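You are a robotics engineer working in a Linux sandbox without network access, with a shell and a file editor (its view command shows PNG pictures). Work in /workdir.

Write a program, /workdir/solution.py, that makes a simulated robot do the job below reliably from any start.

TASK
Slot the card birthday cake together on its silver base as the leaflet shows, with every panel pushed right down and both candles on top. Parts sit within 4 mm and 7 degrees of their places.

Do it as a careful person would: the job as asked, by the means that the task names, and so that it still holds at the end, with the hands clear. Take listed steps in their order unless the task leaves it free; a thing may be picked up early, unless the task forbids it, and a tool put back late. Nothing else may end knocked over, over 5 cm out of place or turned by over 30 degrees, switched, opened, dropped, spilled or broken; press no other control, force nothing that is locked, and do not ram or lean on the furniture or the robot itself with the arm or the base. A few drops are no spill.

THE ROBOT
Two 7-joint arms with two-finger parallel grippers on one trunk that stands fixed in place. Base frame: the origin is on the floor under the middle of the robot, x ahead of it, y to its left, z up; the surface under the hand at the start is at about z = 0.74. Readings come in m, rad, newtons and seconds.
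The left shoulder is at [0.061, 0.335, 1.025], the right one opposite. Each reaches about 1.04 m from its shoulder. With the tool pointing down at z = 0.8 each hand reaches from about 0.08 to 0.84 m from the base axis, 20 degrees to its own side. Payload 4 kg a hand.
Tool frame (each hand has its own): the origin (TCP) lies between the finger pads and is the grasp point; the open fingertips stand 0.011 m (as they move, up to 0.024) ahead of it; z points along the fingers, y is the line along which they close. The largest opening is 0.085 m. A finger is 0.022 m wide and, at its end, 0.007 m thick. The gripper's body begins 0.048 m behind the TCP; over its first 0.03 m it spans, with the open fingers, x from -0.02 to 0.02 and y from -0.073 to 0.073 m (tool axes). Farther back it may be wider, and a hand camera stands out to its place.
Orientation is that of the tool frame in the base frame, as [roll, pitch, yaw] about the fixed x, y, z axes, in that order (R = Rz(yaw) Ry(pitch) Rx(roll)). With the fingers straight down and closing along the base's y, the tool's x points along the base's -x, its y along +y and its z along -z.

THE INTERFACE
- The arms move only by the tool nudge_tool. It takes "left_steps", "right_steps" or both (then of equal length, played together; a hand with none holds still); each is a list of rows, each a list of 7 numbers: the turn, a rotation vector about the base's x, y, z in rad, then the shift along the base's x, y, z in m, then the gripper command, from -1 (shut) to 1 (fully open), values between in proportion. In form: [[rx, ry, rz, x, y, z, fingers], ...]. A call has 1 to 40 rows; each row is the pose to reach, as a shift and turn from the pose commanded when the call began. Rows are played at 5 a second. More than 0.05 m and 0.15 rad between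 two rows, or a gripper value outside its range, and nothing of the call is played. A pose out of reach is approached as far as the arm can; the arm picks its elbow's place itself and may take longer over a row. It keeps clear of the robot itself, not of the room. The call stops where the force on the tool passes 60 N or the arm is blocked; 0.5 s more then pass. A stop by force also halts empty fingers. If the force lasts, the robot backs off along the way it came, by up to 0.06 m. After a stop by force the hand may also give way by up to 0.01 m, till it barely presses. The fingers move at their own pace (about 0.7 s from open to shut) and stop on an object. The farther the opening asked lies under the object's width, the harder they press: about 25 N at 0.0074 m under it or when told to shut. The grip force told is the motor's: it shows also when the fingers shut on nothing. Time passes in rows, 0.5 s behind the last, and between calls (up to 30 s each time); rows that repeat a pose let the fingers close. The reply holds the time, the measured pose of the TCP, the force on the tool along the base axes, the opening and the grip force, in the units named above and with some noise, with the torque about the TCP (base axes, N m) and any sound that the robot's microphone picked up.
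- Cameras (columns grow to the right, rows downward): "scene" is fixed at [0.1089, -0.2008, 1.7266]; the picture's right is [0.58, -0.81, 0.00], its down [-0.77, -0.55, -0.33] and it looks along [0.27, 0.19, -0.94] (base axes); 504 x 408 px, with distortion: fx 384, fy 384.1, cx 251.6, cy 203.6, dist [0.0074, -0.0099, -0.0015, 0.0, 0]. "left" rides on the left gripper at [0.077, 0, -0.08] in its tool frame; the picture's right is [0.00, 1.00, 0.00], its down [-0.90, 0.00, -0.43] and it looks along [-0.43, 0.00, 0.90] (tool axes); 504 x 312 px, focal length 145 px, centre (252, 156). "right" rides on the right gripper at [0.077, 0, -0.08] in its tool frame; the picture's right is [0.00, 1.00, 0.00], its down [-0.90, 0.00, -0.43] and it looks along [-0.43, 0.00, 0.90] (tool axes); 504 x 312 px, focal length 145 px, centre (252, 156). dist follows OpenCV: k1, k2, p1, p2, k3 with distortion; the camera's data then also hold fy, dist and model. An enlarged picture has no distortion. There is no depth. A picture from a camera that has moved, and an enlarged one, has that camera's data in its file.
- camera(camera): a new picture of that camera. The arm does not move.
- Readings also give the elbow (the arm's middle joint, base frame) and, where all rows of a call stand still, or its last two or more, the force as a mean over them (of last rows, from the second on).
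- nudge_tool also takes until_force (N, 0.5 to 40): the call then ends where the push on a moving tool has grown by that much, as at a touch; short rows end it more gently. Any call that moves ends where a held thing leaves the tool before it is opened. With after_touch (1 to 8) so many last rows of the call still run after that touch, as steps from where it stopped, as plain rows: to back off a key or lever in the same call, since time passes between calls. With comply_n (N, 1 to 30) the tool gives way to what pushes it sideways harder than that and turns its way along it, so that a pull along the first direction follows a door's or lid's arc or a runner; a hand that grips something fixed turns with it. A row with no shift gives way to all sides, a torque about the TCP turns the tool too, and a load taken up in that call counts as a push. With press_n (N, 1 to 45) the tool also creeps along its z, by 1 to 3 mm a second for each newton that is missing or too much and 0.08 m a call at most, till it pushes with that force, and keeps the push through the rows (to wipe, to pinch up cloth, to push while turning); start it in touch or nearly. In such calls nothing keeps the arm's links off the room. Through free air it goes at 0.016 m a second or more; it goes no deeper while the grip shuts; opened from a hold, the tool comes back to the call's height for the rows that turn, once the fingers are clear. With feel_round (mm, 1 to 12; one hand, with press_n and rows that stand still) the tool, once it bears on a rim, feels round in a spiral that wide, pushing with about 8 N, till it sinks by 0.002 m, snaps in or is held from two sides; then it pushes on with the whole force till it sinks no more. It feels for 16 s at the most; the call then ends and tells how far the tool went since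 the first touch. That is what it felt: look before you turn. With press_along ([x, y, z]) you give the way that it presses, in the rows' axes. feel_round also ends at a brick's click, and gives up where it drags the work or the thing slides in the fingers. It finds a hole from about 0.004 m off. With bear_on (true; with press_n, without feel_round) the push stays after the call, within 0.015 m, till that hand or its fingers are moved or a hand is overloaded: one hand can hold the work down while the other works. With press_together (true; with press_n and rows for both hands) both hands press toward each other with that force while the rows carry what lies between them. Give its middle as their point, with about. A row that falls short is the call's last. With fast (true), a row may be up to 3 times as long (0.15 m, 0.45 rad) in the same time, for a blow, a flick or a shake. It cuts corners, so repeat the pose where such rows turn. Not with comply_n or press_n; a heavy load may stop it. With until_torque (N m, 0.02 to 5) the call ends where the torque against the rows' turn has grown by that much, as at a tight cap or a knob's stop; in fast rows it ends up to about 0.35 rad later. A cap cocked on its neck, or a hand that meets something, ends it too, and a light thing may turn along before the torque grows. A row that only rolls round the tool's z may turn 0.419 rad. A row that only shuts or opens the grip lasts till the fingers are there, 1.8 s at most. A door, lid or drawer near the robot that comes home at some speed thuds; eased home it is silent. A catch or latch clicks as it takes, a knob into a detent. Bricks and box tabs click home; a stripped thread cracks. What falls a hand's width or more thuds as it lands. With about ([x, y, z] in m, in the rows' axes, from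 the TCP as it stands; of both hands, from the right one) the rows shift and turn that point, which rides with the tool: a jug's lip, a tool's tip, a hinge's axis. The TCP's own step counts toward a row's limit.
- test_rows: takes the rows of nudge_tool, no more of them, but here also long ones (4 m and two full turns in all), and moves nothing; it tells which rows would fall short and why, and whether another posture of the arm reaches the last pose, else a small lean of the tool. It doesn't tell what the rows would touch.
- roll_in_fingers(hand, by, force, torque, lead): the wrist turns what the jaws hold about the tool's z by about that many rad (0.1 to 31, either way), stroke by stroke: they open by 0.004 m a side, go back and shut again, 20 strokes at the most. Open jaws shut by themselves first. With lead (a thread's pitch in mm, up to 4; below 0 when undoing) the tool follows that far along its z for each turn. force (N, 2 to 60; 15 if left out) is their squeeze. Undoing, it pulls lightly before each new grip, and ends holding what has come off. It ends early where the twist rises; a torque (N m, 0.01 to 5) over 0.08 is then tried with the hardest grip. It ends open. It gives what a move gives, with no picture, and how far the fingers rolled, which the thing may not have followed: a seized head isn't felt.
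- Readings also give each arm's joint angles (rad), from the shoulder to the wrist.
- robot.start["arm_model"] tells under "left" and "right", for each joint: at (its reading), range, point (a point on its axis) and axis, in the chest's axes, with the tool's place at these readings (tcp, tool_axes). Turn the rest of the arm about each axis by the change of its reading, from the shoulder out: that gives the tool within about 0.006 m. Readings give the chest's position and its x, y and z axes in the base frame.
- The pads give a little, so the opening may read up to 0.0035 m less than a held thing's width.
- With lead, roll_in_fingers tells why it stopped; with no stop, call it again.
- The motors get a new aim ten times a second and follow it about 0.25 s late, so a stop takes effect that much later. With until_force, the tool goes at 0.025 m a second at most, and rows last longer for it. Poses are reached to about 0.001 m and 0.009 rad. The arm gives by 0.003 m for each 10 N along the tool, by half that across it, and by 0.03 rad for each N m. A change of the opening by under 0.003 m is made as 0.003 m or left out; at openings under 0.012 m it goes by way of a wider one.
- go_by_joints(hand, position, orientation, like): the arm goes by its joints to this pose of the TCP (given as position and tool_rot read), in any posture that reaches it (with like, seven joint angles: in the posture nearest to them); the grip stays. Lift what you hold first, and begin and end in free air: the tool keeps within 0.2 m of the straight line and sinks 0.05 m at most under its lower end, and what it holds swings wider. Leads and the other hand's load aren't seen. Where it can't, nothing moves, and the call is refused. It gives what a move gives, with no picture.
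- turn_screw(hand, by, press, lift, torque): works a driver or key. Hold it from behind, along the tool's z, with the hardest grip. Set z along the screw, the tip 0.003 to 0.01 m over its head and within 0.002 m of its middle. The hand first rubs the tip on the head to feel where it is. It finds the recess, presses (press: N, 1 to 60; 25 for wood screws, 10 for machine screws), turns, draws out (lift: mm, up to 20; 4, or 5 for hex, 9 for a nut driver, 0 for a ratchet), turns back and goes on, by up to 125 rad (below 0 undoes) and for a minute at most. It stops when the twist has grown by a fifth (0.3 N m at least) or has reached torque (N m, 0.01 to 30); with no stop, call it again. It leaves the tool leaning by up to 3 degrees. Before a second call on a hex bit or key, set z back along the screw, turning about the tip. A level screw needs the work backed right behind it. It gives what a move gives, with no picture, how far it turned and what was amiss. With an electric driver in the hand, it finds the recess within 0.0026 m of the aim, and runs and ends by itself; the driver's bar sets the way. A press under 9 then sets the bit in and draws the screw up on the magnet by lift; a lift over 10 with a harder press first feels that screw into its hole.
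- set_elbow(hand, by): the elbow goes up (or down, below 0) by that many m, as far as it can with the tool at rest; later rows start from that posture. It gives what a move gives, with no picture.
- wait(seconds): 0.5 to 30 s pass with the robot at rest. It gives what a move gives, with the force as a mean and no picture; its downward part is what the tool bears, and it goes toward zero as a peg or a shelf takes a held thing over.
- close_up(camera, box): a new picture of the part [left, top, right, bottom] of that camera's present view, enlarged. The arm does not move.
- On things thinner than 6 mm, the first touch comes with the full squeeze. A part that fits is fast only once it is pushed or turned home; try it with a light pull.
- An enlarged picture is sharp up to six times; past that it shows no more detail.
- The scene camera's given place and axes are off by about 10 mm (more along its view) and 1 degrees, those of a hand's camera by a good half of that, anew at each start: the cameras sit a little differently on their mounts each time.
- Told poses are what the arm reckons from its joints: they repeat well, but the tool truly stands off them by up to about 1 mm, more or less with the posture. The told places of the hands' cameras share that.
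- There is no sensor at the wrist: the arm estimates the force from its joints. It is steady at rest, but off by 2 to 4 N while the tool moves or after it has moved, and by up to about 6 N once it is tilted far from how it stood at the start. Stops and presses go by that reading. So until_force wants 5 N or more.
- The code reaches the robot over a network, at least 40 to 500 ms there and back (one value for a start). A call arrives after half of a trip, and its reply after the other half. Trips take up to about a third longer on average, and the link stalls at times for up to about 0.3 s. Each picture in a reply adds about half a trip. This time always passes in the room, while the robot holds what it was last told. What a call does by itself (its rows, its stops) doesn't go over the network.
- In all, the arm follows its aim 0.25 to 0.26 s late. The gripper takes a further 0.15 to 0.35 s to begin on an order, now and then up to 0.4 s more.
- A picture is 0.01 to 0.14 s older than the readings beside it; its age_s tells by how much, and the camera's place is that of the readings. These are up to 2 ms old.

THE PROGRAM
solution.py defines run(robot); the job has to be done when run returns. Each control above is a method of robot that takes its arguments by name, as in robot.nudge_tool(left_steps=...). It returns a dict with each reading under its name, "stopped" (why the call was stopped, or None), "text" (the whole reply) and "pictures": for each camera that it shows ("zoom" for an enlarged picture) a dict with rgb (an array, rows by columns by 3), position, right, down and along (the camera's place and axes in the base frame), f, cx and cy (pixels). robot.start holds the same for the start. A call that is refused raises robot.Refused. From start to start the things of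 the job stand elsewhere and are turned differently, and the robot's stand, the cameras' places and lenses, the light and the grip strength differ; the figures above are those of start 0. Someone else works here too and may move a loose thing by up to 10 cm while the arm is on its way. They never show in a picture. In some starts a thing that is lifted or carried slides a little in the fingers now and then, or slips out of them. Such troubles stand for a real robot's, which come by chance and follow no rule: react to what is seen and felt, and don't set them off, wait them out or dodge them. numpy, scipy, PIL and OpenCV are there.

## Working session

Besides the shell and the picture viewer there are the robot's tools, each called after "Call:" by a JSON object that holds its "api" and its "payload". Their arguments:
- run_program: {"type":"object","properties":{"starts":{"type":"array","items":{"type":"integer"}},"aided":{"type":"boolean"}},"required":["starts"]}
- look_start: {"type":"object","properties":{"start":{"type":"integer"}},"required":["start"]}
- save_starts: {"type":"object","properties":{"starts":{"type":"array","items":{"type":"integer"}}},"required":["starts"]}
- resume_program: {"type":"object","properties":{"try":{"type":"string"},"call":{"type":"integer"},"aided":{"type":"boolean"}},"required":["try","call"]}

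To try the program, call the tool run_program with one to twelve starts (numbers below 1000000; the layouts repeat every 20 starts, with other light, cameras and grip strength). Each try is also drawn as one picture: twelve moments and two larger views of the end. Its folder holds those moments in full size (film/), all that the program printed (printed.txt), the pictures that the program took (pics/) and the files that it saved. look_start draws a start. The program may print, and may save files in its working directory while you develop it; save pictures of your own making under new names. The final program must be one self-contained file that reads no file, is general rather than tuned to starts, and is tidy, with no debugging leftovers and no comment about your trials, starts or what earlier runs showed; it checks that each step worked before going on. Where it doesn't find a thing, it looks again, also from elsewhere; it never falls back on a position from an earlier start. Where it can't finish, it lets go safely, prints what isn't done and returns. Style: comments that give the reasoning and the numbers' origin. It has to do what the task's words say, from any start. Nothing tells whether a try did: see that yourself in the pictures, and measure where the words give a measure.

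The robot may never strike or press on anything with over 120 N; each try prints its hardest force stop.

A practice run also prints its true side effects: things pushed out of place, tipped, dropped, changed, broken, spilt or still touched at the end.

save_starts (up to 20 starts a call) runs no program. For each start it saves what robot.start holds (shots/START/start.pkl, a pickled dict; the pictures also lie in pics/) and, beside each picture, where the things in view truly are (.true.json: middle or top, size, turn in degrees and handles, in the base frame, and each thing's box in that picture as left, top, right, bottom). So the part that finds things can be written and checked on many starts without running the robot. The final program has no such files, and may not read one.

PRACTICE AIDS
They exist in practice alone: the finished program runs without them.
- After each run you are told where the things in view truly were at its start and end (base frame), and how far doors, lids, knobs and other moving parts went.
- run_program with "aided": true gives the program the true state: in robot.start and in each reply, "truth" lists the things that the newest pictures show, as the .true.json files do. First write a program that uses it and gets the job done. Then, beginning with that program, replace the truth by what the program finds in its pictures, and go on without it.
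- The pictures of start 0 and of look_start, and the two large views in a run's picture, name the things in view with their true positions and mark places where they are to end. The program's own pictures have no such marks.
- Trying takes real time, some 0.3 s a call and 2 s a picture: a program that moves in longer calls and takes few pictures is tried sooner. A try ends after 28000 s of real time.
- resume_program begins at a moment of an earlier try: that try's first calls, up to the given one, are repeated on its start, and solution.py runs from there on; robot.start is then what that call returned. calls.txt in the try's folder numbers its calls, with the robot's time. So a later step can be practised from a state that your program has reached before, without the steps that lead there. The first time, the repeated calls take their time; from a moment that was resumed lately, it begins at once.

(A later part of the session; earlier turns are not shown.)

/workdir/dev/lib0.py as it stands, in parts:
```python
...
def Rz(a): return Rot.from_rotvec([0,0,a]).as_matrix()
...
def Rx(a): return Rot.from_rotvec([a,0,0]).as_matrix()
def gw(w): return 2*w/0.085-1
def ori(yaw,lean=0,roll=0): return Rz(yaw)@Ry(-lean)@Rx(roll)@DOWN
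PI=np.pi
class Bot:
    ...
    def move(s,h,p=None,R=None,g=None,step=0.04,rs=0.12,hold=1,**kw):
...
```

Call:
{"api": "resume_program", "payload": {"try": "019_start1", "call": 22, "aided": true}}

```text
start 1: the program ran to its end; ended at 86 s after 30 calls; force stops 0; side effects: none; picture: runs/022_start1/film.png
truly, at the start (base frame, m): low pink card panel middle [0.328, 0.305, 0.771], turned -90.0 degrees; medium pink card panel middle [0.497, 0.305, 0.785], turned -90.0 degrees; tall pink card panel middle [0.553, 0.305, 0.798], turned -90.0 degrees; medium pink card panel middle [0.441, 0.305, 0.785], turned -90.0 degrees; low pink card panel middle [0.384, 0.305, 0.771], turned -90.0 degrees; low cream card panel middle [0.384, -0.275, 0.767], turned -90.0 degrees; medium cream card panel middle [0.44, -0.275, 0.781], turned -90.0 degrees; tall cream card panel middle [0.552, -0.275, 0.794], turned -90.0 degrees; medium cream card panel middle [0.496, -0.275, 0.781], turned -90.0 degrees; low cream card panel middle [0.328, -0.275, 0.767], turned -90.0 degrees; card candle middle [0.325, 0.055, 0.777], turned -90.0 degrees; card candle middle [0.325, -0.025, 0.777], turned -90.0 degrees; slotted silver base middle [0.465, 0.015, 0.756], turned -90.0 degrees; blue project board middle [0.44, 0.015, 0.751], turned -90.0 degrees; birthday cake leaflet middle [0.76, 0.061, 0.873], turned -88.0 degrees
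truly, at the end (base frame, m): low pink card panel middle [0.328, 0.305, 0.771], turned -90.0 degrees; medium pink card panel middle [0.496, 0.305, 0.785], turned -90.0 degrees; tall pink card panel middle [0.465, 0.136, 0.751], turned 0.0 degrees; medium pink card panel middle [0.44, 0.305, 0.785], turned -90.0 degrees; low pink card panel middle [0.384, 0.305, 0.771], turned -90.0 degrees; low cream card panel middle [0.384, -0.275, 0.767], turned -90.0 degrees; medium cream card panel middle [0.44, -0.275, 0.781], turned -90.0 degrees; tall cream card panel middle [0.552, -0.275, 0.794], turned -90.0 degrees; medium cream card panel middle [0.496, -0.275, 0.781], turned -90.0 degrees; low cream card panel middle [0.328, -0.275, 0.767], turned -90.0 degrees; card candle middle [0.325, 0.055, 0.777], turned -90.0 degrees; card candle middle [0.325, -0.025, 0.777], turned -90.0 degrees; blue project board middle [0.44, 0.015, 0.751], turned -90.0 degrees; slotted silver base middle [0.465, 0.003, 0.756], turned -90.0 degrees; birthday cake leaflet middle [0.76, 0.061, 0.873], turned -88.0 degrees
STOP stopped in row 10 (left hand): the force on the tool changed by as much as was asked; the commanded pose now lies on the row's line, as far along as the tool got []
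STOP stopped in row 8 (left hand): the force on the tool changed by as much as was asked; the commanded pose now lies on the row's line, as far along as the tool got []
STOP stopped in row 8 (left hand): the force on the tool changed by as much as was asked; the commanded pose now lies on the row's line, as far along as the tool got []
```

```bash
cd /workdir && cat runs/022_start1/log.txt
```

```text
over [0.1929, 0.8071] [0.0, -0.6] 0.0499 ([0.164, 0.751], 0.0, 90, [0.75, 0.752], 0.015)
over [0.1929, 0.7864] [-0.2, -0.8] 0.0499 ([0.164, 0.751], 0.0, 90, [0.75, 0.752], 0.015)
touch [0.1926, 0.7725] [0.1, 1.4] 0.0499 ([0.164, 0.751], 0.0, 90, [0.75, 0.752], 0.015)
push [0.1697, 0.7742] [3.6, 4.5] 0.0504 ([0.148, 0.751], 0.0, 90, [0.75, 0.752], 0.015)
lift 2 [0.1651, 0.7751] [-0.1, 1.5] 0.0499 ([0.147, 0.751], 0.0, 90, [0.75, 0.752], 0.014)
lift 4 [0.1649, 0.7765] [0.8, 0.0] 0.0499 ([0.147, 0.751], 0.0, 90, [0.75, 0.752], 0.014)
lift 8 [0.1642, 0.7808] [1.1, 0.3] 0.0499 ([0.147, 0.751], 0.0, 90, [0.75, 0.752], 0.014)
lift 16 [0.1622, 0.7886] [0.8, -0.7] 0.0499 ([0.147, 0.751], 0.0, 90, [0.75, 0.752], 0.014)
away [0.1744, 0.7887] [0.0, 0.9] 0.0499 ([0.147, 0.751], 0.0, 90, [0.75, 0.752], 0.014)
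away [0.1744, 0.8088] [-0.8, -1.7] 0.0499 ([0.147, 0.751], 0.0, 90, [0.75, 0.752], 0.014)
over [0.1904, 0.807] [0.0, 0.2] 0.0221 ([0.147, 0.751], 0.0, 90, [0.75, 0.752], 0.014)
over [0.1906, 0.7867] [0.7, 0.2] 0.0221 ([0.147, 0.751], 0.0, 90, [0.75, 0.752], 0.014)
touch [0.1902, 0.7757] [0.8, 1.4] 0.0221 ([0.147, 0.751], 0.0, 90, [0.75, 0.752], 0.014)
push [0.1827, 0.7758] [2.0, 2.7] 0.0221 ([0.144, 0.751], 0.0, 90, [0.75, 0.752], 0.01)
lift 2 [0.1805, 0.7779] [-0.7, 0.4] 0.0221 ([0.143, 0.751], 0.0, 90, [0.75, 0.752], 0.01)
lift 4 [0.1798, 0.7793] [-0.7, 0.4] 0.0221 ([0.143, 0.751], 0.0, 90, [0.75, 0.752], 0.01)
lift 8 [0.1781, 0.7839] [0.6, -1.7] 0.0221 ([0.143, 0.751], 0.0, 90, [0.75, 0.752], 0.01)
lift 16 [0.1764, 0.7921] [0.3, -0.1] 0.0221 ([0.143, 0.751], 0.0, 90, [0.75, 0.752], 0.01)
away [0.1881, 0.7918] [0.7, -0.2] 0.0221 ([0.143, 0.751], 0.0, 90, [0.75, 0.752], 0.01)
away [0.1891, 0.8119] [0.6, 0.2] 0.0221 ([0.143, 0.751], 0.0, 90, [0.75, 0.752], 0.01)
over [0.2055, 0.8057] [1.2, -0.3] 0.0221 ([0.143, 0.751], 0.0, 90, [0.75, 0.752], 0.01)
over [0.2054, 0.7856] [0.2, -0.5] 0.0221 ([0.143, 0.751], 0.0, 90, [0.75, 0.752], 0.01)
touch [0.206, 0.7743] [0.3, 0.8] 0.0221 ([0.143, 0.751], 0.0, 90, [0.75, 0.752], 0.01)
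push [0.1985, 0.7742] [3.5, 3.6] 0.0221 ([0.14, 0.751], 0.0, 90, [0.75, 0.752], 0.006)
lift 2 [0.1951, 0.7762] [0.4, -1.3] 0.0221 ([0.136, 0.752], 0.0, 89, [0.75, 0.754], 0.003)
lift 4 [0.1945, 0.7785] [-0.7, -1.8] 0.0221 ([0.136, 0.751], 0.0, 90, [0.75, 0.752], 0.003)
lift 8 [0.1937, 0.7819] [0.1, 0.0] 0.0221 ([0.136, 0.751], 0.0, 90, [0.75, 0.752], 0.003)
lift 16 [0.1919, 0.79] [-0.1, 0.4] 0.0221 ([0.136, 0.751], 0.0, 90, [0.75, 0.752], 0.003)
away [0.2034, 0.7898] [-1.0, -0.3] 0.0221 ([0.136, 0.751], 0.0, 90, [0.75, 0.752], 0.003)
away [0.2035, 0.8107] [-0.4, -0.3] 0.0221 ([0.136, 0.751], 0.0, 90, [0.75, 0.752], 0.003)
```

```bash
cd /workdir && cat > dev/e17.py <<'EOF'
def run(robot):
    b=Bot(robot); b.v=False
    def tr(n): 
        t=[t for t in b.last['truth'] if t['name'].startswith(n)]
        return t[0] if t else None
    def card():
        t=tr('tall pink'); s=tr('slotted')
        return (t['centre'],t['yaw'],t['tilt'],t['foot_top_z'],s and s['centre'][1]) if t else None
    f=open('log.txt','w')
    def say(tag):
        o=b.last; print(tag,o['left_position'][1:],np.round(o['left_ft_force'],1).tolist()[1:],card(),file=f,flush=True)
    def mv(p=None,**k): return b.move('left',p,**k)
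    H=.097; w=.022
    for lean0,beta,sl in ((.11,PI/2,1),(.11,0,1),(0,0,.5),(.11,0,.5),(.11,PI/4,1),(.11,PI/2,1)):
        c=np.array(tr('tall pink')['centre']); B=np.array(tr('slotted')['centre'])
        rim=B[1]+.085; z0=[.75]
        def tool(r,z,s=0,lean=lean0,beta=beta):
            R=Rz(beta-PI/2)@Rx(-lean)@ori(PI)
            corner=np.array([-.011,-w/2,.0235-s])
            off=np.array([.011*np.sin(beta),0,0])*0
            return np.array([c[0],rim+r,z0[0]+z])-R@corner+off,R
        r0=c[1]+H/2-rim+.004
        p,R=tool(r0,.012)
        print('---',lean0,beta,sl,'corner check',(R@[-.011,-w/2,0]).round(3),file=f)
        mv(p+[0,0,.04],R=R,g=gw(w)); mv(p)
        o=mv(tool(r0,-.008)[0],step=.002,until_force=5); say('touch')
        z0[0]+=o['left_position'][2]-tool(r0,0)[0][2]
        path=[tool(r,-.0004) for r in np.linspace(r0,H-.002,6)]
        for z in (.002,.005,.009,.014,.02,.027,.035,.043,.051,.058,.064):
            t=np.arcsin(z/H); delta=.002+np.interp(z,[0,.009,.02,.064],np.array([0,.007,.011,.013])*sl)
            path.append(tool(.002*np.sin(t)+H*np.cos(t)-delta,z,np.interp(z,[.051,.064],[0,.003])))
        rows=[[*map(float,Rot.from_matrix(R@b.R['left'].T).as_rotvec()),*map(float,p-b.p['left']),gw(w)] for p,R in path]
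        b.last=robot.nudge_tool(left_steps=rows); b.p['left'],b.R['left']=path[-1]; say('raised')
        mv(tool(H-.01,.02)[0]); mv(tool(H+.01,.02)[0]); say('back')
EOF
cat dev/lib0.py dev/e17.py > solution.py
```

```text
(no output)
```

Call:
{"api": "resume_program", "payload": {"try": "019_start1", "call": 22, "aided": true}}

```text
start 1: the program ran to its end; ended at 104 s after 36 calls; force stops 0; side effects: none; picture: runs/023_start1/film.png
truly, at the start (base frame, m): low pink card panel middle [0.328, 0.305, 0.771], turned -90.0 degrees; medium pink card panel middle [0.497, 0.305, 0.785], turned -90.0 degrees; tall pink card panel middle [0.553, 0.305, 0.798], turned -90.0 degrees; medium pink card panel middle [0.441, 0.305, 0.785], turned -90.0 degrees; low pink card panel middle [0.384, 0.305, 0.771], turned -90.0 degrees; low cream card panel middle [0.384, -0.275, 0.767], turned -90.0 degrees; medium cream card panel middle [0.44, -0.275, 0.781], turned -90.0 degrees; tall cream card panel middle [0.552, -0.275, 0.794], turned -90.0 degrees; medium cream card panel middle [0.496, -0.275, 0.781], turned -90.0 degrees; low cream card panel middle [0.328, -0.275, 0.767], turned -90.0 degrees; card candle middle [0.325, 0.055, 0.777], turned -90.0 degrees; card candle middle [0.325, -0.025, 0.777], turned -90.0 degrees; slotted silver base middle [0.465, 0.015, 0.756], turned -90.0 degrees; blue project board middle [0.44, 0.015, 0.751], turned -90.0 degrees; birthday cake leaflet middle [0.76, 0.061, 0.873], turned -88.0 degrees
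truly, at the end (base frame, m): low pink card panel middle [0.328, 0.305, 0.771], turned -90.0 degrees; medium pink card panel middle [0.496, 0.305, 0.785], turned -90.0 degrees; tall pink card panel middle [0.465, 0.145, 0.751], turned -1.0 degrees; medium pink card panel middle [0.439, 0.305, 0.785], turned -90.0 degrees; low pink card panel middle [0.384, 0.305, 0.771], turned -90.0 degrees; low cream card panel middle [0.384, -0.275, 0.767], turned -90.0 degrees; medium cream card panel middle [0.44, -0.275, 0.781], turned -90.0 degrees; tall cream card panel middle [0.552, -0.275, 0.794], turned -90.0 degrees; medium cream card panel middle [0.496, -0.275, 0.781], turned -90.0 degrees; low cream card panel middle [0.328, -0.275, 0.767], turned -90.0 degrees; card candle middle [0.325, 0.055, 0.777], turned -90.0 degrees; card candle middle [0.325, -0.025, 0.777], turned -90.0 degrees; slotted silver base middle [0.465, 0.011, 0.756], turned -90.0 degrees; blue project board middle [0.44, 0.015, 0.751], turned -90.0 degrees; birthday cake leaflet middle [0.76, 0.061, 0.873], turned -88.0 degrees
STOP stopped in row 9 (left hand): the force on the tool changed by as much as was asked; the commanded pose now lies on the row's line, as far along as the tool got []
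STOP stopped in row 7 (left hand): the force on the tool changed by as much as was asked; the commanded pose now lies on the row's line, as far along as the tool got []
STOP stopped in row 8 (left hand): the force on the tool changed by as much as was asked; the commanded pose now lies on the row's line, as far along as the tool got []
STOP stopped in row 7 (left hand): the force on the tool changed by as much as was asked; the commanded pose now lies on the row's line, as far along as the tool got []
STOP stopped in row 7 (left hand): the force on the tool changed by as much as was asked; the commanded pose now lies on the row's line, as far along as the tool got []
STOP stopped in row 9 (left hand): the force on the tool changed by as much as was asked; the commanded pose now lies on the row's line, as far along as the tool got []
```

```bash
cd /workdir && cat runs/023_start1/log.txt
```

```text
--- 0.11 1.5707963267948966 1 corner check [-0.011  0.011 -0.001]
touch [0.2093, 0.7756] [-0.4, 0.5] ([0.465, 0.164, 0.751], 0.0, 90, [0.75, 0.752], 0.015)
raised [0.1498, 0.8372] [0.9, -0.3] ([0.466, 0.148, 0.751], -1.0, 90, [0.75, 0.752], 0.014)
back [0.1979, 0.7959] [0.3, 0.9] ([0.466, 0.148, 0.751], -1.0, 90, [0.75, 0.752], 0.014)
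--- 0.11 0 1 corner check [ 0.011  0.011 -0.001]
touch [0.1886, 0.7781] [0.5, 1.2] ([0.465, 0.148, 0.751], -1.0, 90, [0.75, 0.752], 0.014)
raised [0.1478, 0.8391] [0.2, -0.3] ([0.465, 0.148, 0.751], -1.0, 90, [0.75, 0.752], 0.014)
back [0.1954, 0.798] [-0.2, -0.8] ([0.465, 0.148, 0.751], -1.0, 90, [0.75, 0.752], 0.014)
--- 0 0 0.5 corner check [ 0.011  0.011 -0.   ]
touch [0.1895, 0.7767] [1.4, 0.1] ([0.465, 0.148, 0.751], -1.0, 90, [0.75, 0.752], 0.014)
raised [0.1541, 0.8372] [0.2, 0.2] ([0.466, 0.148, 0.751], -1.0, 90, [0.75, 0.752], 0.014)
back [0.1956, 0.7962] [0.6, 0.2] ([0.466, 0.148, 0.751], -1.0, 90, [0.75, 0.752], 0.014)
--- 0.11 0 0.5 corner check [ 0.011  0.011 -0.001]
touch [0.1901, 0.7778] [0.1, 1.2] ([0.466, 0.148, 0.751], -1.0, 90, [0.75, 0.752], 0.014)
raised [0.153, 0.8386] [-0.5, -1.3] ([0.466, 0.148, 0.751], -1.0, 90, [0.75, 0.752], 0.014)
back [0.1956, 0.7976] [-0.1, -1.8] ([0.466, 0.148, 0.751], -1.0, 90, [0.75, 0.752], 0.014)
--- 0.11 0.7853981633974483 1 corner check [-0.     0.016 -0.001]
touch [0.1871, 0.7781] [-0.7, 1.0] ([0.466, 0.148, 0.751], -1.0, 90, [0.75, 0.752], 0.014)
raised [0.1439, 0.8392] [-0.4, -1.1] ([0.466, 0.148, 0.751], -1.0, 90, [0.75, 0.752], 0.014)
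back [0.1916, 0.7983] [-0.1, 0.2] ([0.466, 0.148, 0.751], -1.0, 90, [0.75, 0.752], 0.014)
--- 0.11 1.5707963267948966 1 corner check [-0.011  0.011 -0.001]
touch [0.1913, 0.7757] [0.0, 1.2] ([0.466, 0.148, 0.751], -1.0, 90, [0.75, 0.752], 0.014)
raised [0.1499, 0.8365] [-0.6, 0.3] ([0.465, 0.145, 0.751], -1.0, 90, [0.75, 0.752], 0.011)
back [0.1977, 0.7959] [-0.2, -0.8] ([0.465, 0.145, 0.751], -1.0, 90, [0.75, 0.752], 0.011)
```

```bash
cd /workdir; ls; cat build.sh; wc -l src/*.py dev/*.py; cat src/a_head.py
```

```text
build.sh
cases
dev
old
pics
runs
shots
solution.py
src
start0
view
#!/bin/bash
# build.sh [dev]
cd /workdir
if [ "$1" = dev ]; then cat src/*.py dev/wrap.py > solution.py; else cat src/*.py > solution.py; fi
python -c "import ast;ast.parse(open('solution.py').read())" && wc -l solution.py
   167 src/a_head.py
   215 src/b_see.py
   185 src/c_parts.py
   121 src/d_hand.py
   304 src/e_job.py
    32 dev/capture.py
    21 dev/e1.py
    14 dev/e10.py
   140 dev/e11.py
    27 dev/e12.py
    27 dev/e13.py
    32 dev/e14.py
    24 dev/e15.py
    37 dev/e16.py
    34 dev/e17.py
    11 dev/e2.py
    57 dev/e3.py
    66 dev/e4.py
    52 dev/e5.py
    26 dev/e6.py
    22 dev/e7.py
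    78 dev/e8.py
    79 dev/e9.py
    24 dev/kin.py
    53 dev/lib0.py
     9 dev/rec.py
    33 dev/rect.py
    31 dev/rect2.py
    36 dev/rect3.py
    18 dev/regress.py
    15 dev/replay.py
    12 dev/sheet.py
    18 dev/summ.py
    28 dev/t1.py
    20 dev/t2.py
     8 dev/t3.py
    43 dev/t4.py
    25 dev/t5.py
    27 dev/t6.py
    15 dev/t7.py
    20 dev/t8.py
    63 dev/wrap.py
  2269 total
"""Slot the card birthday cake together on its silver base.

The leaflet's order: the five pink panels go into the base's slots, tallest first; the five
cream panels go crosswise into the pink ones; the two candles go on the tall pink panel.

The slots leave 0.3 mm a side, far less than the cameras are mounted to, so each hand's camera
is first calibrated on the base. Then, part by part, one hand finds and takes the part, the
other hand's camera measures how it lies in the fingers, and the first hand feels it into its
place and pushes it down till the height shows that it is home.

Lengths are in m and angles in rad. Sizes of the kit were measured in close-up pictures.
"""
import itertools
from dataclasses import dataclass

import cv2
import numpy as np
from scipy import ndimage
from scipy.optimize import least_squares
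from scipy.spatial import cKDTree
from scipy.spatial.transform import Rotation

MM = 0.001
QUARTER = np.pi / 2
X, Y, Z = np.eye(3)


class Trouble(Exception):
    """A step did not work."""


class Slipped(Trouble):
    """The part is no longer in the fingers."""


# ---------------------------------------------------------------------------------- geometry

def length(vector):
    return np.linalg.norm(vector, axis=-1)


def turn(vector):
    return Rotation.from_rotvec(vector).as_matrix()


def turn_between(R_from, R_to):
    return Rotation.from_matrix(R_to @ R_from.T).as_rotvec()


class Pose:
    """A rigid frame: its origin p and its axes, the columns of R. Calling it maps points."""

    def __init__(self, p=(0, 0, 0), R=np.eye(3)):
        self.p, self.R = np.array(p, float), np.array(R, float)

    def __mul__(self, other):
        return Pose(self(other.p), self.R @ other.R)

    def __call__(self, points):
        return np.asarray(points) @ self.R.T + self.p

    def inverse(self):
        return Pose(-self.p @ self.R, self.R.T)

    def shifted(self, by):
        return Pose(self.p + by, self.R)

    def at_height(self, z):
        return self.shifted(Z * (z - self.p[2]))

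    def varied(self, change):
        """This frame shifted by change[:3] and turned by change[3:], both in its own axes."""
        return self * Pose(change[:3], turn(change[3:]))

    @property
    def yaw(self):
        return np.arctan2(self.R[1, 0], self.R[0, 0])


def upright(p, yaw=0.0):
    return Pose(p, turn(Z * yaw))


def nearest_yaw(yaw, wanted):
    """The parts look the same after half a turn: the equal yaw that is nearest to the wanted."""
    return yaw + np.pi * round((wanted - yaw) / np.pi)


def grid(centre, half, step):
    """A level square of points round the centre; its rows go along x, its columns along y."""
    count = round(half / step)
    ticks = np.arange(-count, count + 1) * step
    return np.asarray(centre) + ticks[:, None, None] * X + ticks[None, :, None] * Y


def corners(low, high):
    return np.array(list(itertools.product(*zip(low, high))))


# ----------------------------------------------------------------------------------- the kit
# The base's frame lies in the middle of its top, with the slots along its y. A part's frame
# has x along the card and z up; it lies in the middle of the edge that the part stands on
# (a pink panel's tab reaches below it).

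TABLE = 0.74
BOARD_THICKNESS = 10 * MM
BASE_RADIUS, BASE_THICKNESS = 85 * MM, 12 * MM
SLOTS = np.array([0, 30, -30, 58, -58]) * MM      # in the leaflet's order; slits lie alike
SLOT_LENGTH, SLOT_WIDTH = 50.8 * MM, 2.6 * MM
CARD = 2 * MM
TAB = 9 * MM
HOLDER = 12 * MM                                  # height of the blocks that the parts wait in

TIER_TOPS = np.array([34, 62, 88]) * MM
DOT_HEIGHTS = np.array([15.5, 43.5, 69.5]) * MM
DOT_RADIUS = 1.35 * MM
# Width and number of printed dots of each tier, from the bottom up.
TALL = ((148 * MM, 14), (102 * MM, 10), (50 * MM, 5))
MEDIUM = ((135.3 * MM, 13), (82.5 * MM, 8))
LOW = ((91.9 * MM, 9),)

CANDLE_WIDTH, CANDLE_HEIGHT = 16 * MM, 54 * MM
CANDLE_BODY = 41 * MM                             # the teal part, under the flame
NOTCH_OFFSET, NOTCH_SEAT = 15 * MM, 73 * MM       # where a candle's foot ends on the tall pink
NOTCH_CATCH = 7 * MM


@dataclass
class Part:
    name: str
    colour: str
    tiers: tuple
    width: float
    height: float
    tab: float
    place: Pose          # where it belongs, in the base's frame
    catch: float         # how far over that place it first meets its slot
    grip_along: float    # the fingers' place along the card
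    grip_depth: float    # how far the fingertips reach down from its top

    def box(self, margin):
        """Corners of a box round the part, in its own frame."""
        half = self.width / 2 + margin
        return corners([-half, -margin, -self.tab - margin], [half, margin, self.height + margin])


def leaflet():
    """The twelve parts in the order of the leaflet's steps.

    Panels are held 11 or 12 mm deep, which keeps the fingers' wide knuckles over a taller
    neighbour. A cream panel is held 15 mm off its middle, where the 22 mm wide fingers pass
    between two pink ones. A candle is held by its body, with its lower half in view.
    """
    sizes = [("tall", TALL)] + 2 * [("medium", MEDIUM)] + 2 * [("low", LOW)]
    pinks, creams = [], []
    for (size, tiers), offset in zip(sizes, SLOTS):
        width, height = tiers[0][0], TIER_TOPS[len(tiers) - 1]
        pinks.append(Part(f"{size} pink panel", "pink", tiers, width, height, TAB,
                          upright(X * offset, QUARTER), TAB, 0, 12 * MM))
        creams.append(Part(f"{size} cream panel", "cream", tiers, width, height, 0,
                           upright(Y * offset), height, 15 * MM, 11 * MM))
    candles = [Part("candle", "teal", (), CANDLE_WIDTH, CANDLE_HEIGHT, 0,
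                    upright([0, side * NOTCH_OFFSET, NOTCH_SEAT]), NOTCH_CATCH, 0, 26 * MM)
               for side in (-1, 1)]
    return pinks + creams + candles
```

```bash
cd /workdir; cat src/b_see.py
```

```text
# ---------------------------------------------------------------------------------- pictures

class View:
    """A picture and the camera that took it; mount is the camera's error on its hand."""

    def __init__(self, picture, mount=Pose()):
        axes = np.array([picture[k] for k in ("right", "down", "along")], float).T
        self.told = Pose(picture["position"], Rotation.from_matrix(axes).as_matrix())
        self.camera = self.told * mount
        self.f = picture["f"]
        self.centre = np.array([picture["cx"], picture["cy"]]) - 0.5    # in pixel indices
        self.rgb = np.asarray(picture["rgb"], np.float32)

    def project(self, points, camera=None):
        local = (camera or self.camera).inverse()(points)
        return self.centre + self.f * local[..., :2] / np.maximum(local[..., 2:], 1e-6)

    def rays(self, pixels):
        return np.insert((pixels - self.centre) / self.f, 2, 1, axis=-1)

    def onto_plane(self, pixels, point, normal):
        rays = self.rays(pixels) @ self.camera.R.T
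        reach = ((point - self.camera.p) @ normal) / (rays @ normal)
        return self.camera.p + rays * reach[..., None]

    def sample(self, channel, points, outside=np.nan):
        """The channel's values where these points show."""
        u, v = np.moveaxis(self.project(points), -1, 0)
        return ndimage.map_coordinates(channel, [v, u], order=1, cval=outside)

    def ratio(self, a, b):
        """Log ratio of two colours, the same in light and shade; the 8 calms dark pixels."""
        a, b = (self.rgb[..., "rgb".index(name)] + 8 for name in (a, b))
        return np.log(a / b)

    def brightness(self):
        """Red light without the gamma, so that a blurred edge lies at half height."""
        return (self.rgb[..., 0] / 255) ** 2.2

    def board(self):
        """1 on the blue board (blue over red: 0.7 and more), 0 on the rest (0.3 and less)."""
        return ramp(self.ratio("b", "r"), 0.4, 0.65)

    def pink(self):
        """Only the pink card has less green than both red and blue."""
        return ramp(np.minimum(self.ratio("r", "g"), self.ratio("b", "g")), 0.03, 0.13)

    def teal(self):
        """Green over the other two is 0.32 on a candle and 0.03 on the board; flames are red."""
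        green = (self.ratio("g", "r") + self.ratio("g", "b")) / 2
        return ramp(green, 0.08, 0.28) * ramp(self.ratio("g", "r"), 0, 0.3)


def ramp(value, low, high):
    return np.clip((value - low) / (high - low), 0, 1)


def fit_pose(pose, misfit, freedom, noise=0.2):
    """Robust fit of misfits in mm; freedom is how far each of the six changes may go (0: not)."""
    free = np.flatnonzero(freedom)
    scale = np.asarray(freedom, float)[free]

    def varied(x):
        change = np.zeros(6)
        change[free] = x * scale
        return pose.varied(change)

    fit = least_squares(lambda x: np.r_[misfit(varied(x)), noise * x], np.zeros(len(free)),
                        loss="soft_l1", f_scale=noise)
    return varied(fit.x)


@dataclass
class Edges:
    """Edge points of a flat thing (in its own frame) and the pixels where they were seen."""
    view: View
    points: np.ndarray
    normals: np.ndarray
    face: np.ndarray
    pixels: np.ndarray

    def misfit(self, pose, camera=None):
        """How far each edge lies from where the pose puts it, in mm."""
        camera = pose.inverse() * (camera or self.view.camera)
        rays = self.view.rays(self.pixels) @ camera.R.T
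        reach = ((self.points - camera.p) @ self.face) / (rays @ self.face)
        seen = camera.p + rays * reach[:, None]
        return ((seen - self.points) * self.normals).sum(axis=1) / MM

    def agreeing(self, pose, within=0.5):
        return (abs(self.misfit(pose)) < within).sum()


def find_edges(view, channel, least, pose, outline, reach):
    """Look along each normal of the outline for the steepest fall, of at least that height."""
    points, normals, face = outline
    steps, step = np.linspace(-reach, reach, 41, retstep=True)
    profiles = view.sample(channel, pose(points[:, None] + normals[:, None] * steps[:, None]))
    blur = max(1.5, 0.4 * MM / step)              # about a pixel
    fall = ndimage.gaussian_filter1d(profiles, blur, axis=1, order=1, mode="nearest")
    fall *= -blur * np.sqrt(2 * np.pi)            # a sharp step now reads as its height
    seen = np.isfinite(fall).all(axis=1)
    fall = np.nan_to_num(fall)
    best = fall.argmax(axis=1)
    seen &= (best > 0) & (best < len(steps) - 1) & (fall.max(axis=1) > least)
    before, peak, after = (fall[seen, best[seen] + k] for k in (-1, 0, 1))
    offset = steps[best[seen]] + step / 2 * (before - after) / (before - 2 * peak + after - 1e-9)
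    pixels = view.project(pose(points[seen] + normals[seen] * offset[:, None]))
    return Edges(view, points[seen], normals[seen], face, pixels)


def fit_outline(view, channel, least, pose, outline, freedom, reaches):
    """Draw the pose onto the outline's edges, searching less widely each time."""
    for reach in reaches:
        edges = find_edges(view, channel, least, pose, outline, reach)
        if len(edges.points) >= 8:
            pose = fit_pose(pose, edges.misfit, freedom)
    return pose, edges


# -------------------------------------------------------------------------- seeing the base

BASE_BOX = corners([-0.1, -0.1, 0], [0.1, 0.1, 0])
BASE_CONTRAST = 0.04      # the shaded silver is still this much brighter than board and slots
DISC_SCORE = 0.35         # an empty base scores about 0.9, one with panels on it 0.5


def base_outline(slots=()):
    """The rim (120 points) and these slots; normals point from the bright top into the dark."""
    angles = np.linspace(0, 2 * np.pi, 120, endpoint=False)
    normals = list(np.c_[np.cos(angles), np.sin(angles), 0 * angles])
    points = [normal * BASE_RADIUS for normal in normals]
    for x, side in itertools.product(slots, (-1, 1)):
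        for y in np.linspace(-0.42, 0.42, 8) * SLOT_LENGTH:
            points.append([x + side * SLOT_WIDTH / 2, y, 0])
            normals.append(-side * X)
        points.append([x, side * SLOT_LENGTH / 2, 0])
        normals.append(-side * Y)
    return np.array(points), np.array(normals), Z


def spot_base(view, near, radius):
    """Middle of the best disc of the base's size with blue board all round it, and its score."""
    step, ring = 2 * MM, 16 * MM
    places = grid(near, radius + BASE_RADIUS + ring, step)
    board = view.sample(view.board(), places, outside=0.5)
    beyond = length(grid([0, 0, 0], BASE_RADIUS + ring, step)) - BASE_RADIUS
    outer, inner = (beyond > step) & (beyond < ring), (beyond < -step) & (beyond > -ring)
    score = cv2.filter2D(board, -1, (outer / outer.sum() - inner / inner.sum()).astype(np.float32))
    best = np.unravel_index(score.argmax(), score.shape)
    return places[best], score[best]


def slot_yaw(view, base, slots):
    """The turn of the base, from where it is thought to be, at which its slots look darkest."""
    along = np.linspace(-0.4, 0.4, 9) * SLOT_LENGTH
    lines = (slots[:, None, None] * X + along[:, None] * Y).reshape(-1, 3)
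    widened = ndimage.minimum_filter(view.brightness(), 5)
    yaws = np.radians(np.arange(-90, 90))
    light = [view.sample(widened, base(lines @ turn(Z * yaw).T), outside=1).mean() for yaw in yaws]
    return yaws[np.argmin(ndimage.gaussian_filter1d(light, 1.5, mode="wrap"))]


def empty_base_edges(view, near):
    """Rim and slots of the empty base in a picture from a camera that is not yet calibrated.

    Such a camera may be 0.02 m and 0.03 rad off, so all six changes are left free.
    """
    light = view.brightness()
    base = upright(spot_base(view, near.p, 0.03)[0], near.yaw)
    base, _ = fit_outline(view, light, BASE_CONTRAST, base, base_outline(),
                          [0.02, 0.02, 0.02, 0.01, 0.01, 0], [20 * MM, 8 * MM, 4 * MM, 2 * MM])
    base = base.varied([0, 0, 0, 0, 0, slot_yaw(view, base, SLOTS)])
    base, edges = fit_outline(view, light, BASE_CONTRAST, base, base_outline(SLOTS),
                              [0.02, 0.02, 0.02, 0.03, 0.03, 0.03], [2.8 * MM, 1.4 * MM, 1.4 * MM])
    return upright(base.p, base.yaw), edges


def fit_mount(sightings, base):
    """The camera's mount and the level base that explain all the sightings, and the misfits."""
    def poses(x):
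        return Pose().varied(x[:6]), base.varied([*x[6:9], 0, 0, x[9]])

    def misfit(x):
        mount, place = poses(x)
        return np.concatenate([edges.misfit(place, edges.view.told * mount) for edges in sightings])

    spread = np.repeat([0.01, 0.02], 3)           # how far mounts are said to be off
    fit = least_squares(lambda x: np.r_[misfit(x), 0.2 * x[:6] / spread], np.zeros(10),
                        loss="soft_l1", f_scale=0.2, x_scale=MM)
    return *poses(fit.x), misfit(fit.x)


def track_base(view, base, slots):
    """The base near its last place, by its rim and its empty slots; None if it isn't there.

    With all panels in, half of the rim's 120 points still show.
    """
    light = view.brightness()
    base, rim = fit_outline(view, light, BASE_CONTRAST, base, base_outline(),
                            [5 * MM, 5 * MM, 0, 0, 0, 0], [5 * MM, 2 * MM])
    if rim.agreeing(base) < 35:
        return None
    if not len(slots):
        return base
    for turned in (0, slot_yaw(view, base, slots)):
        fitted, edges = fit_outline(view, light, BASE_CONTRAST, base.varied([0, 0, 0, 0, 0, turned]),
                                    base_outline(slots), [2 * MM, 2 * MM, 0, 0, 0, 0.02],
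                                    [2 * MM, 1.4 * MM])
        on_slots = length(edges.points) < BASE_RADIUS - MM
        if (abs(edges.misfit(fitted)[on_slots]) < 0.5).sum() > 12 * len(slots):     # of 18 each
            return fitted
    return None
```

```bash
cd /workdir; cat src/c_parts.py
```

```text
# -------------------------------------------------------------------------- seeing the parts

def survey(view, base, part):
    """Rough poses of what may be this part on the board, the likeliest first.

    A candle is a teal patch. A panel is a long patch that is not blue, within the board's
    outline, and pink or not; its length tells its size well enough to sort by.
    """
    step = 1.5 * MM
    level = base.p + Z * (part.height / 2 - BASE_THICKNESS)
    places = grid(level, 0.48, step)
    labels, count = ndimage.label(view.sample(view.board(), places, outside=0) > 0.5)
    if not count:
        return []
    largest = labels == 1 + np.bincount(labels.ravel())[1:].argmax()
    hull = cv2.convexHull(np.argwhere(largest.T))
    on_board = cv2.fillConvexPoly(np.zeros(labels.shape, np.uint8), hull, 1)
    on_board = ndimage.binary_erosion(on_board, iterations=4)
    # Whatever is seen through the space over the base belongs to the cake.
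    sight = (view.camera.p - places) / (view.camera.p[2] - level[2])
    for height in np.linspace(0, NOTCH_SEAT + CANDLE_HEIGHT, 5):
        passes = places + sight * (base.p[2] + height - level[2])
        on_board &= length(passes[..., :2] - base.p[:2]) > BASE_RADIUS * (1 - 5 * height) + 5 * MM

    thing = view.teal() if part.colour == "teal" else 1 - view.board()
    labels, count = ndimage.label(on_board & (view.sample(thing, places, outside=0) > 0.5),
                                  np.ones((3, 3)))
    pink = view.sample(view.pink(), places, outside=0)
    found = []
    for label in 1 + np.flatnonzero(np.bincount(labels.ravel())[1:] * step ** 2 > 30 * MM ** 2):
        patch = labels == label
        points = places[patch]
        way = np.linalg.eigh(np.cov(points.T))[1][:, -1]
        along = (points - points.mean(axis=0)) @ way
        middle = points.mean(axis=0) + way * (along.max() + along.min()) / 2
        foot = middle + Z * (part.tab - part.height / 2)
        if part.colour == "teal":
            found.append((-len(points), upright(foot, QUARTER)))
        elif np.ptp(along) > 0.6 * part.width and (pink[patch].mean() > 0.15) == (part.colour == "pink"):
            # Of two alike the farther goes first: that frees the nearer one's face to be seen.
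            doubt = abs(np.ptp(along) - part.width) - 0.1 * middle[0]
            found.append((doubt, upright(foot, np.arctan2(way[1], way[0]))))
    return [pose for _, pose in sorted(found, key=lambda entry: entry[0])]


def dot_rows(part):
    """The panel's printed dots, tier by tier, less those that a slit cuts.

    Slits go half way through the height at their place: from above on pink panels, from below
    on cream ones.
    """
    widths = np.array([width for width, _ in part.tiers])
    slits = SLOTS[abs(SLOTS) < part.width / 2]
    slit_ends = np.array([TIER_TOPS[(widths > 2 * abs(x)).sum() - 1] / 2 for x in slits])
    rows = []
    for (width, count), z in zip(part.tiers, DOT_HEIGHTS):
        cuts = z + DOT_RADIUS > slit_ends if part.colour == "pink" else z - DOT_RADIUS < slit_ends
        xs = (np.arange(count) - (count - 1) / 2) * width / count
        whole = (abs(xs[:, None] - slits[cuts]) > DOT_RADIUS + SLOT_WIDTH / 2).all(axis=1)
        rows.append(xs[whole, None] * X + z * Z)
    return rows


def find_dots(view, distance):
    """Pixels of small red blobs (by the Hessian's determinant), for dots at this distance.

    A dot answers with 0.06 even when it is blurred and seen aslant. The red over green of the
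    card is about 0 or more, that of the board's grid, which has the dots' pitch, under -0.3.
    """
    sigma = max(1.0, 0.55 * DOT_RADIUS * view.f / distance)
    red, uu, vv, uv, du, dv = (ndimage.gaussian_filter(view.ratio("r", "g"), sigma, order=order)
                               for order in ((0, 0), (0, 2), (2, 0), (1, 1), (0, 1), (1, 0)))
    det = uu * vv - uv ** 2
    blob = np.sqrt(np.maximum(det, 0)) * sigma ** 2 * (uu < 0)
    peak = (blob == ndimage.maximum_filter(blob, 2 * int(sigma) + 3)) & (blob > 0.03) & (red > -0.1)
    v, u = np.nonzero(peak)
    to_summit = np.c_[(uv * dv - vv * du)[peak], (uv * du - uu * dv)[peak]] / det[peak][:, None]
    order = np.argsort(-blob[peak])
    return (np.c_[u, v] + to_summit)[order[length(to_summit[order]) < 1.2][:200]]


def match_panel(view, part, guess, normal, freedom, plausible):
    """The panel's pose from its dots, or None. It may have moved square to the normal.

    Any two blobs that lie one pitch apart may be two neighbours in a row. The best few of the
    poses that follow are fitted. Both end dots must show, as a shift by a pitch fits the rest.
    """
    rows = dot_rows(part)
    model = np.vstack(rows)
    distance = length(guess(model.mean(axis=0)) - view.camera.p)
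    pixels = find_dots(view, distance)
    trials = []
    for row in map(guess, rows):
        along, gaps = row[-1] - row[0], length(np.diff(row, axis=0))
        pitch = gaps.min()
        middles = ((row[1:] + row[:-1]) / 2)[gaps < 1.5 * pitch]
        seen = view.onto_plane(pixels, row[0], normal)
        for i, j in np.argwhere(abs(length(seen[:, None] - seen) - pitch) < 0.07 * pitch):
            way = seen[j] - seen[i]
            R = turn(normal * np.arctan2(np.cross(along, way) @ normal, along @ way))
            trials += [Pose((seen[i] + seen[j]) / 2 - R @ middle, R) * guess for middle in middles]
    trials = list(filter(plausible, trials))
    if not trials:
        return None
    tree, pixel_mm = cKDTree(pixels), distance / view.f / MM

    def nearest(points):
        """The distance in mm from each point to the nearest blob, and that blob."""
        apart, index = tree.query(view.project(points))
        return apart * pixel_mm, pixels[index]

    doubts = nearest(np.array([pose(model) for pose in trials]))[0].clip(max=2.5).sum(axis=1)
    best, best_share = None, 0.7
    for pose in (trials[k] for k in np.argsort(doubts)[:6]):
        face = model + Y * CARD / 2 * np.sign(pose.inverse()(view.camera.p)[1])
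        for limit in (2.5, 1.5, 0.8):
            apart, blobs = nearest(pose(face))
            hit = apart < limit
            pose = fit_pose(pose, lambda p: (view.project(p(face)) - blobs)[hit].ravel() * pixel_mm,
                            freedom, noise=0.1)
        hit = nearest(pose(face))[0] < 0.5
        if hit[0] and hit[len(rows[0]) - 1] and hit.mean() > best_share:
            best, best_share = pose, hit.mean()
    return best


def candle_outline(camera, low, high):
    """The silhouette of the teal body between two heights, for a camera in the candle's frame."""
    points, normals = [], []
    for side in (-1, 1):
        for z in np.linspace(low + 2 * MM, high - 2 * MM, 14):
            points.append([side * CANDLE_WIDTH / 2, 0, z])
            normals.append(side * X)
        for x in np.linspace(5, 7, 5) * MM:       # beside the slit below and the flame above
            points.append([side * x, 0, low if low == 0 else high])
            normals.append(-Z if low == 0 else Z)
    points, normals = np.array(points), np.array(normals)
    # Where the camera sees the card's cut edge, the silhouette is that of the far face.
    edge_shows = ((camera - points) * normals).sum(axis=1) > 0
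    points[:, 1] = np.where(edge_shows, -1, 1) * np.sign(camera[1]) * CARD / 2
    return points, normals, Y


def match_candle(view, guess, low, high, freedom):
    """The candle's pose from its teal body between two heights, or None.

    A coarse search over the free changes for teal inside the outline and none outside it
    starts the edge fit.
    """
    teal = view.teal()
    outline = points, normals, _ = candle_outline(guess.inverse()(view.camera.p), low, high)
    ticks = [np.linspace(-reach, reach, 15) if reach else [0] for reach in freedom]
    trials = [guess.varied(change) for change in itertools.product(*ticks)]
    inside, outside = (view.sample(teal, np.array([pose(points + normals * by) for pose in trials]), 0)
                       for by in (-2 * MM, 2 * MM))
    pose = trials[(inside - outside).sum(axis=1).argmax()]
    pose, edges = fit_outline(view, teal, 0.3, pose, outline, freedom, [3 * MM, 2 * MM])
    return pose if edges.agreeing(pose, within=0.8) > 0.7 * len(points) else None


def match_standing(view, part, guess):
    """The pose of the part that stands upright within 0.04 m of the guess, or None."""
    if part.tiers:
        pose = match_panel(view, part, guess, Z, [3 * MM, 3 * MM, MM, 0.02, 0.01, 0.05],
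                           lambda trial: length(trial.p - guess.p) < 0.04)
    else:
        places = grid(guess(Z * (HOLDER + CANDLE_BODY) / 2), 0.04, MM)
        teal = ndimage.gaussian_filter(view.sample(view.teal(), places, outside=0), 5)
        middle = Pose(places[np.unravel_index(teal.argmax(), teal.shape)], guess.R)
        pose = match_candle(view, middle.at_height(guess.p[2]), HOLDER + 4 * MM, CANDLE_BODY,
                            [6 * MM, 6 * MM, 0, 0, 0, 1.0])
    # The board's height is known better than the dots tell it.
    return pose and upright(pose(Z * part.height / 2), pose.yaw).at_height(guess.p[2])


def match_held(view, part, guess):
    """The pose of the held part, or None. It can only have slid between the pads' faces."""
    if part.tiers:
        return match_panel(view, part, guess, guess.R[:, 1], [0.01, MM, 0.01, 0.005, 0.1, 0.005],
                           lambda trial: length(trial.p - guess.p) < 0.04
                           and length(turn_between(guess.R, trial.R)) < 0.4)
    return match_candle(view, guess, 0, CANDLE_HEIGHT - part.grip_depth - 2 * MM,
                        [12 * MM, 0, 12 * MM, 0, 0.3, 0])
```

```bash
cd /workdir; cat src/d_hand.py
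```

```text
# --------------------------------------------------------------------------------- the hands

SHOULDER = np.array([0.061, 0.335, 1.025])        # the left one
FINGERTIP = 24 * MM                               # shut fingertips ahead of the tool's origin
WRIST = 0.31                                      # the wrist behind it, from the arm's model
WRIST_NEAR, WRIST_FAR = 0.275, 0.69               # from the shoulder, short of the elbow's stops
WIDE, APPROACH, RELEASE, SHUT = 85 * MM, 22 * MM, 14 * MM, 0.0      # openings
ROW_SHIFT, ROW_TURN, ROWS = 0.048, 0.145, 40      # just within what nudge_tool takes


def pointing_down(p, yaw=0.0, lean=0.0):
    """A tool pose; the lean tips the fingers the way that the camera looks."""
    return Pose(p, turn(Z * yaw) @ turn(-Y * lean) @ np.diag([-1, 1, -1]))


class Hand:
    """One arm with its gripper and camera.

    The last joint is in the middle of its range at a yaw of half a turn, so the hands work
    within about a quarter turn of that. Turning further (towards inward) swings the elbow in,
    away from the room's walls.
    """

    def __init__(self, robot, name):
        self.robot, self.name = robot, name
        self.side = 1 if name == "left" else -1
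        self.neutral, self.inward = self.side * 2 * QUARTER, self.side * 3 * QUARTER
        self.shoulder = SHOULDER * [1, self.side, 1]
        self.read(robot.start)
        self.aim = self.pose                      # the pose that rows count from
        self.opening = WIDE
        self.held = None                          # the held part's frame in the tool's
        self.lens = View(robot.start["pictures"][name])
        self.camera = self.pose.inverse() * self.lens.told
        self.mount = Pose()

    def read(self, reply):
        R = Rotation.from_euler("xyz", reply[self.name + "_tool_rot"]).as_matrix()
        self.pose = Pose(reply[self.name + "_position"], R)
        self.width = reply[self.name + "_width"]

    def reach(self, tool):
        """Distance from the shoulder to the wrist."""
        return length(tool(-Z * WRIST) - self.shoulder)

    def look(self, points=None):
        """A picture, enlarged round the points if there are any."""
        if points is None:
            picture = self.robot.camera(camera=self.name)["pictures"][self.name]
        else:
            size = np.array(self.lens.rgb.shape[1::-1])
            pixels = self.lens.project(points, self.pose * self.camera * self.mount)
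            low = np.clip(pixels.min(axis=0), 0, size - 20)
            high = np.clip(pixels.max(axis=0), low + 20, size)
            box = np.r_[low, high].tolist()
            picture = self.robot.close_up(camera=self.name, box=box)["pictures"]["zoom"]
        return View(picture, self.mount)

    def play(self, poses, **options):
        """Play these poses as rows; returns why the arm stopped, if it did."""
        for first in range(0, len(poses), ROWS):
            chunk = poses[first:first + ROWS]
            rows = np.array([[*turn_between(self.aim.R, pose.R), *(pose.p - self.aim.p),
                              2 * self.opening / WIDE - 1] for pose in chunk])
            reply = self.robot.nudge_tool(**{self.name + "_steps": rows.tolist()}, **options)
            self.read(reply)
            self.aim = self.pose if reply["stopped"] else chunk[-1]
            if self.held and self.width < CARD / 2:
                self.held = None
                raise Slipped("it slipped out of the fingers")
            if reply["stopped"]:
                return reply["stopped"]
        return None

    def way(self, targets, step):
        """Rows along straight legs through the targets, and one more to come to rest."""
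        poses = [self.aim]
        for target in targets:
            start = poses[-1]
            shift, rotation = target.p - start.p, turn_between(start.R, target.R)
            count = int(max(length(shift) / step, length(rotation) / ROW_TURN)) + 1
            poses += [Pose(start.p + shift * share, turn(rotation * share) @ start.R)
                      for share in np.arange(1, count + 1) / count]
        return poses[1:] + poses[-1:]

    def move(self, *targets, step=ROW_SHIFT, opening=None):
        """Go through free air, and check that the hand got there."""
        if opening is not None:
            self.opening = opening
        stopped = self.play(self.way(targets, step))
        off, self.aim = length(self.pose.p - targets[-1].p), self.pose
        if stopped or off > 6 * MM:
            raise Trouble(f"the {self.name} hand did not get there: {stopped or 'out of reach'}")

    def push(self, target, step):
        """Go down till the target or a push of 10 N; returns how far over the target it ended."""
        self.play(self.way([target], step), until_force=10)
        return self.pose.p[2] - target.p[2]

    def set_fingers(self, opening):
        self.opening = opening
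        self.play([self.aim])

    def rise_to(self, z):
        """The pose straight above, as the first leg of a move; no lower than the hand is."""
        return self.aim.at_height(max(z, self.aim.p[2]))

    def unwind(self, p):
        """Go there by the joints, into a plain elbow-up posture.

        Rows leave the elbow to drift a little with each round trip, till a joint is at its end.
        """
        tool = pointing_down(p, self.neutral)
        bearing = np.arctan2(*(tool.p - self.shoulder)[1::-1])
        self.read(self.robot.go_by_joints(
            hand=self.name, position=tool.p.tolist(),
            orientation=Rotation.from_matrix(tool.R).as_euler("xyz").tolist(),
            like=[-self.side * bearing, 0.3, 0, 1.6, 0, 1.3, 0]))
        self.aim = self.pose
```

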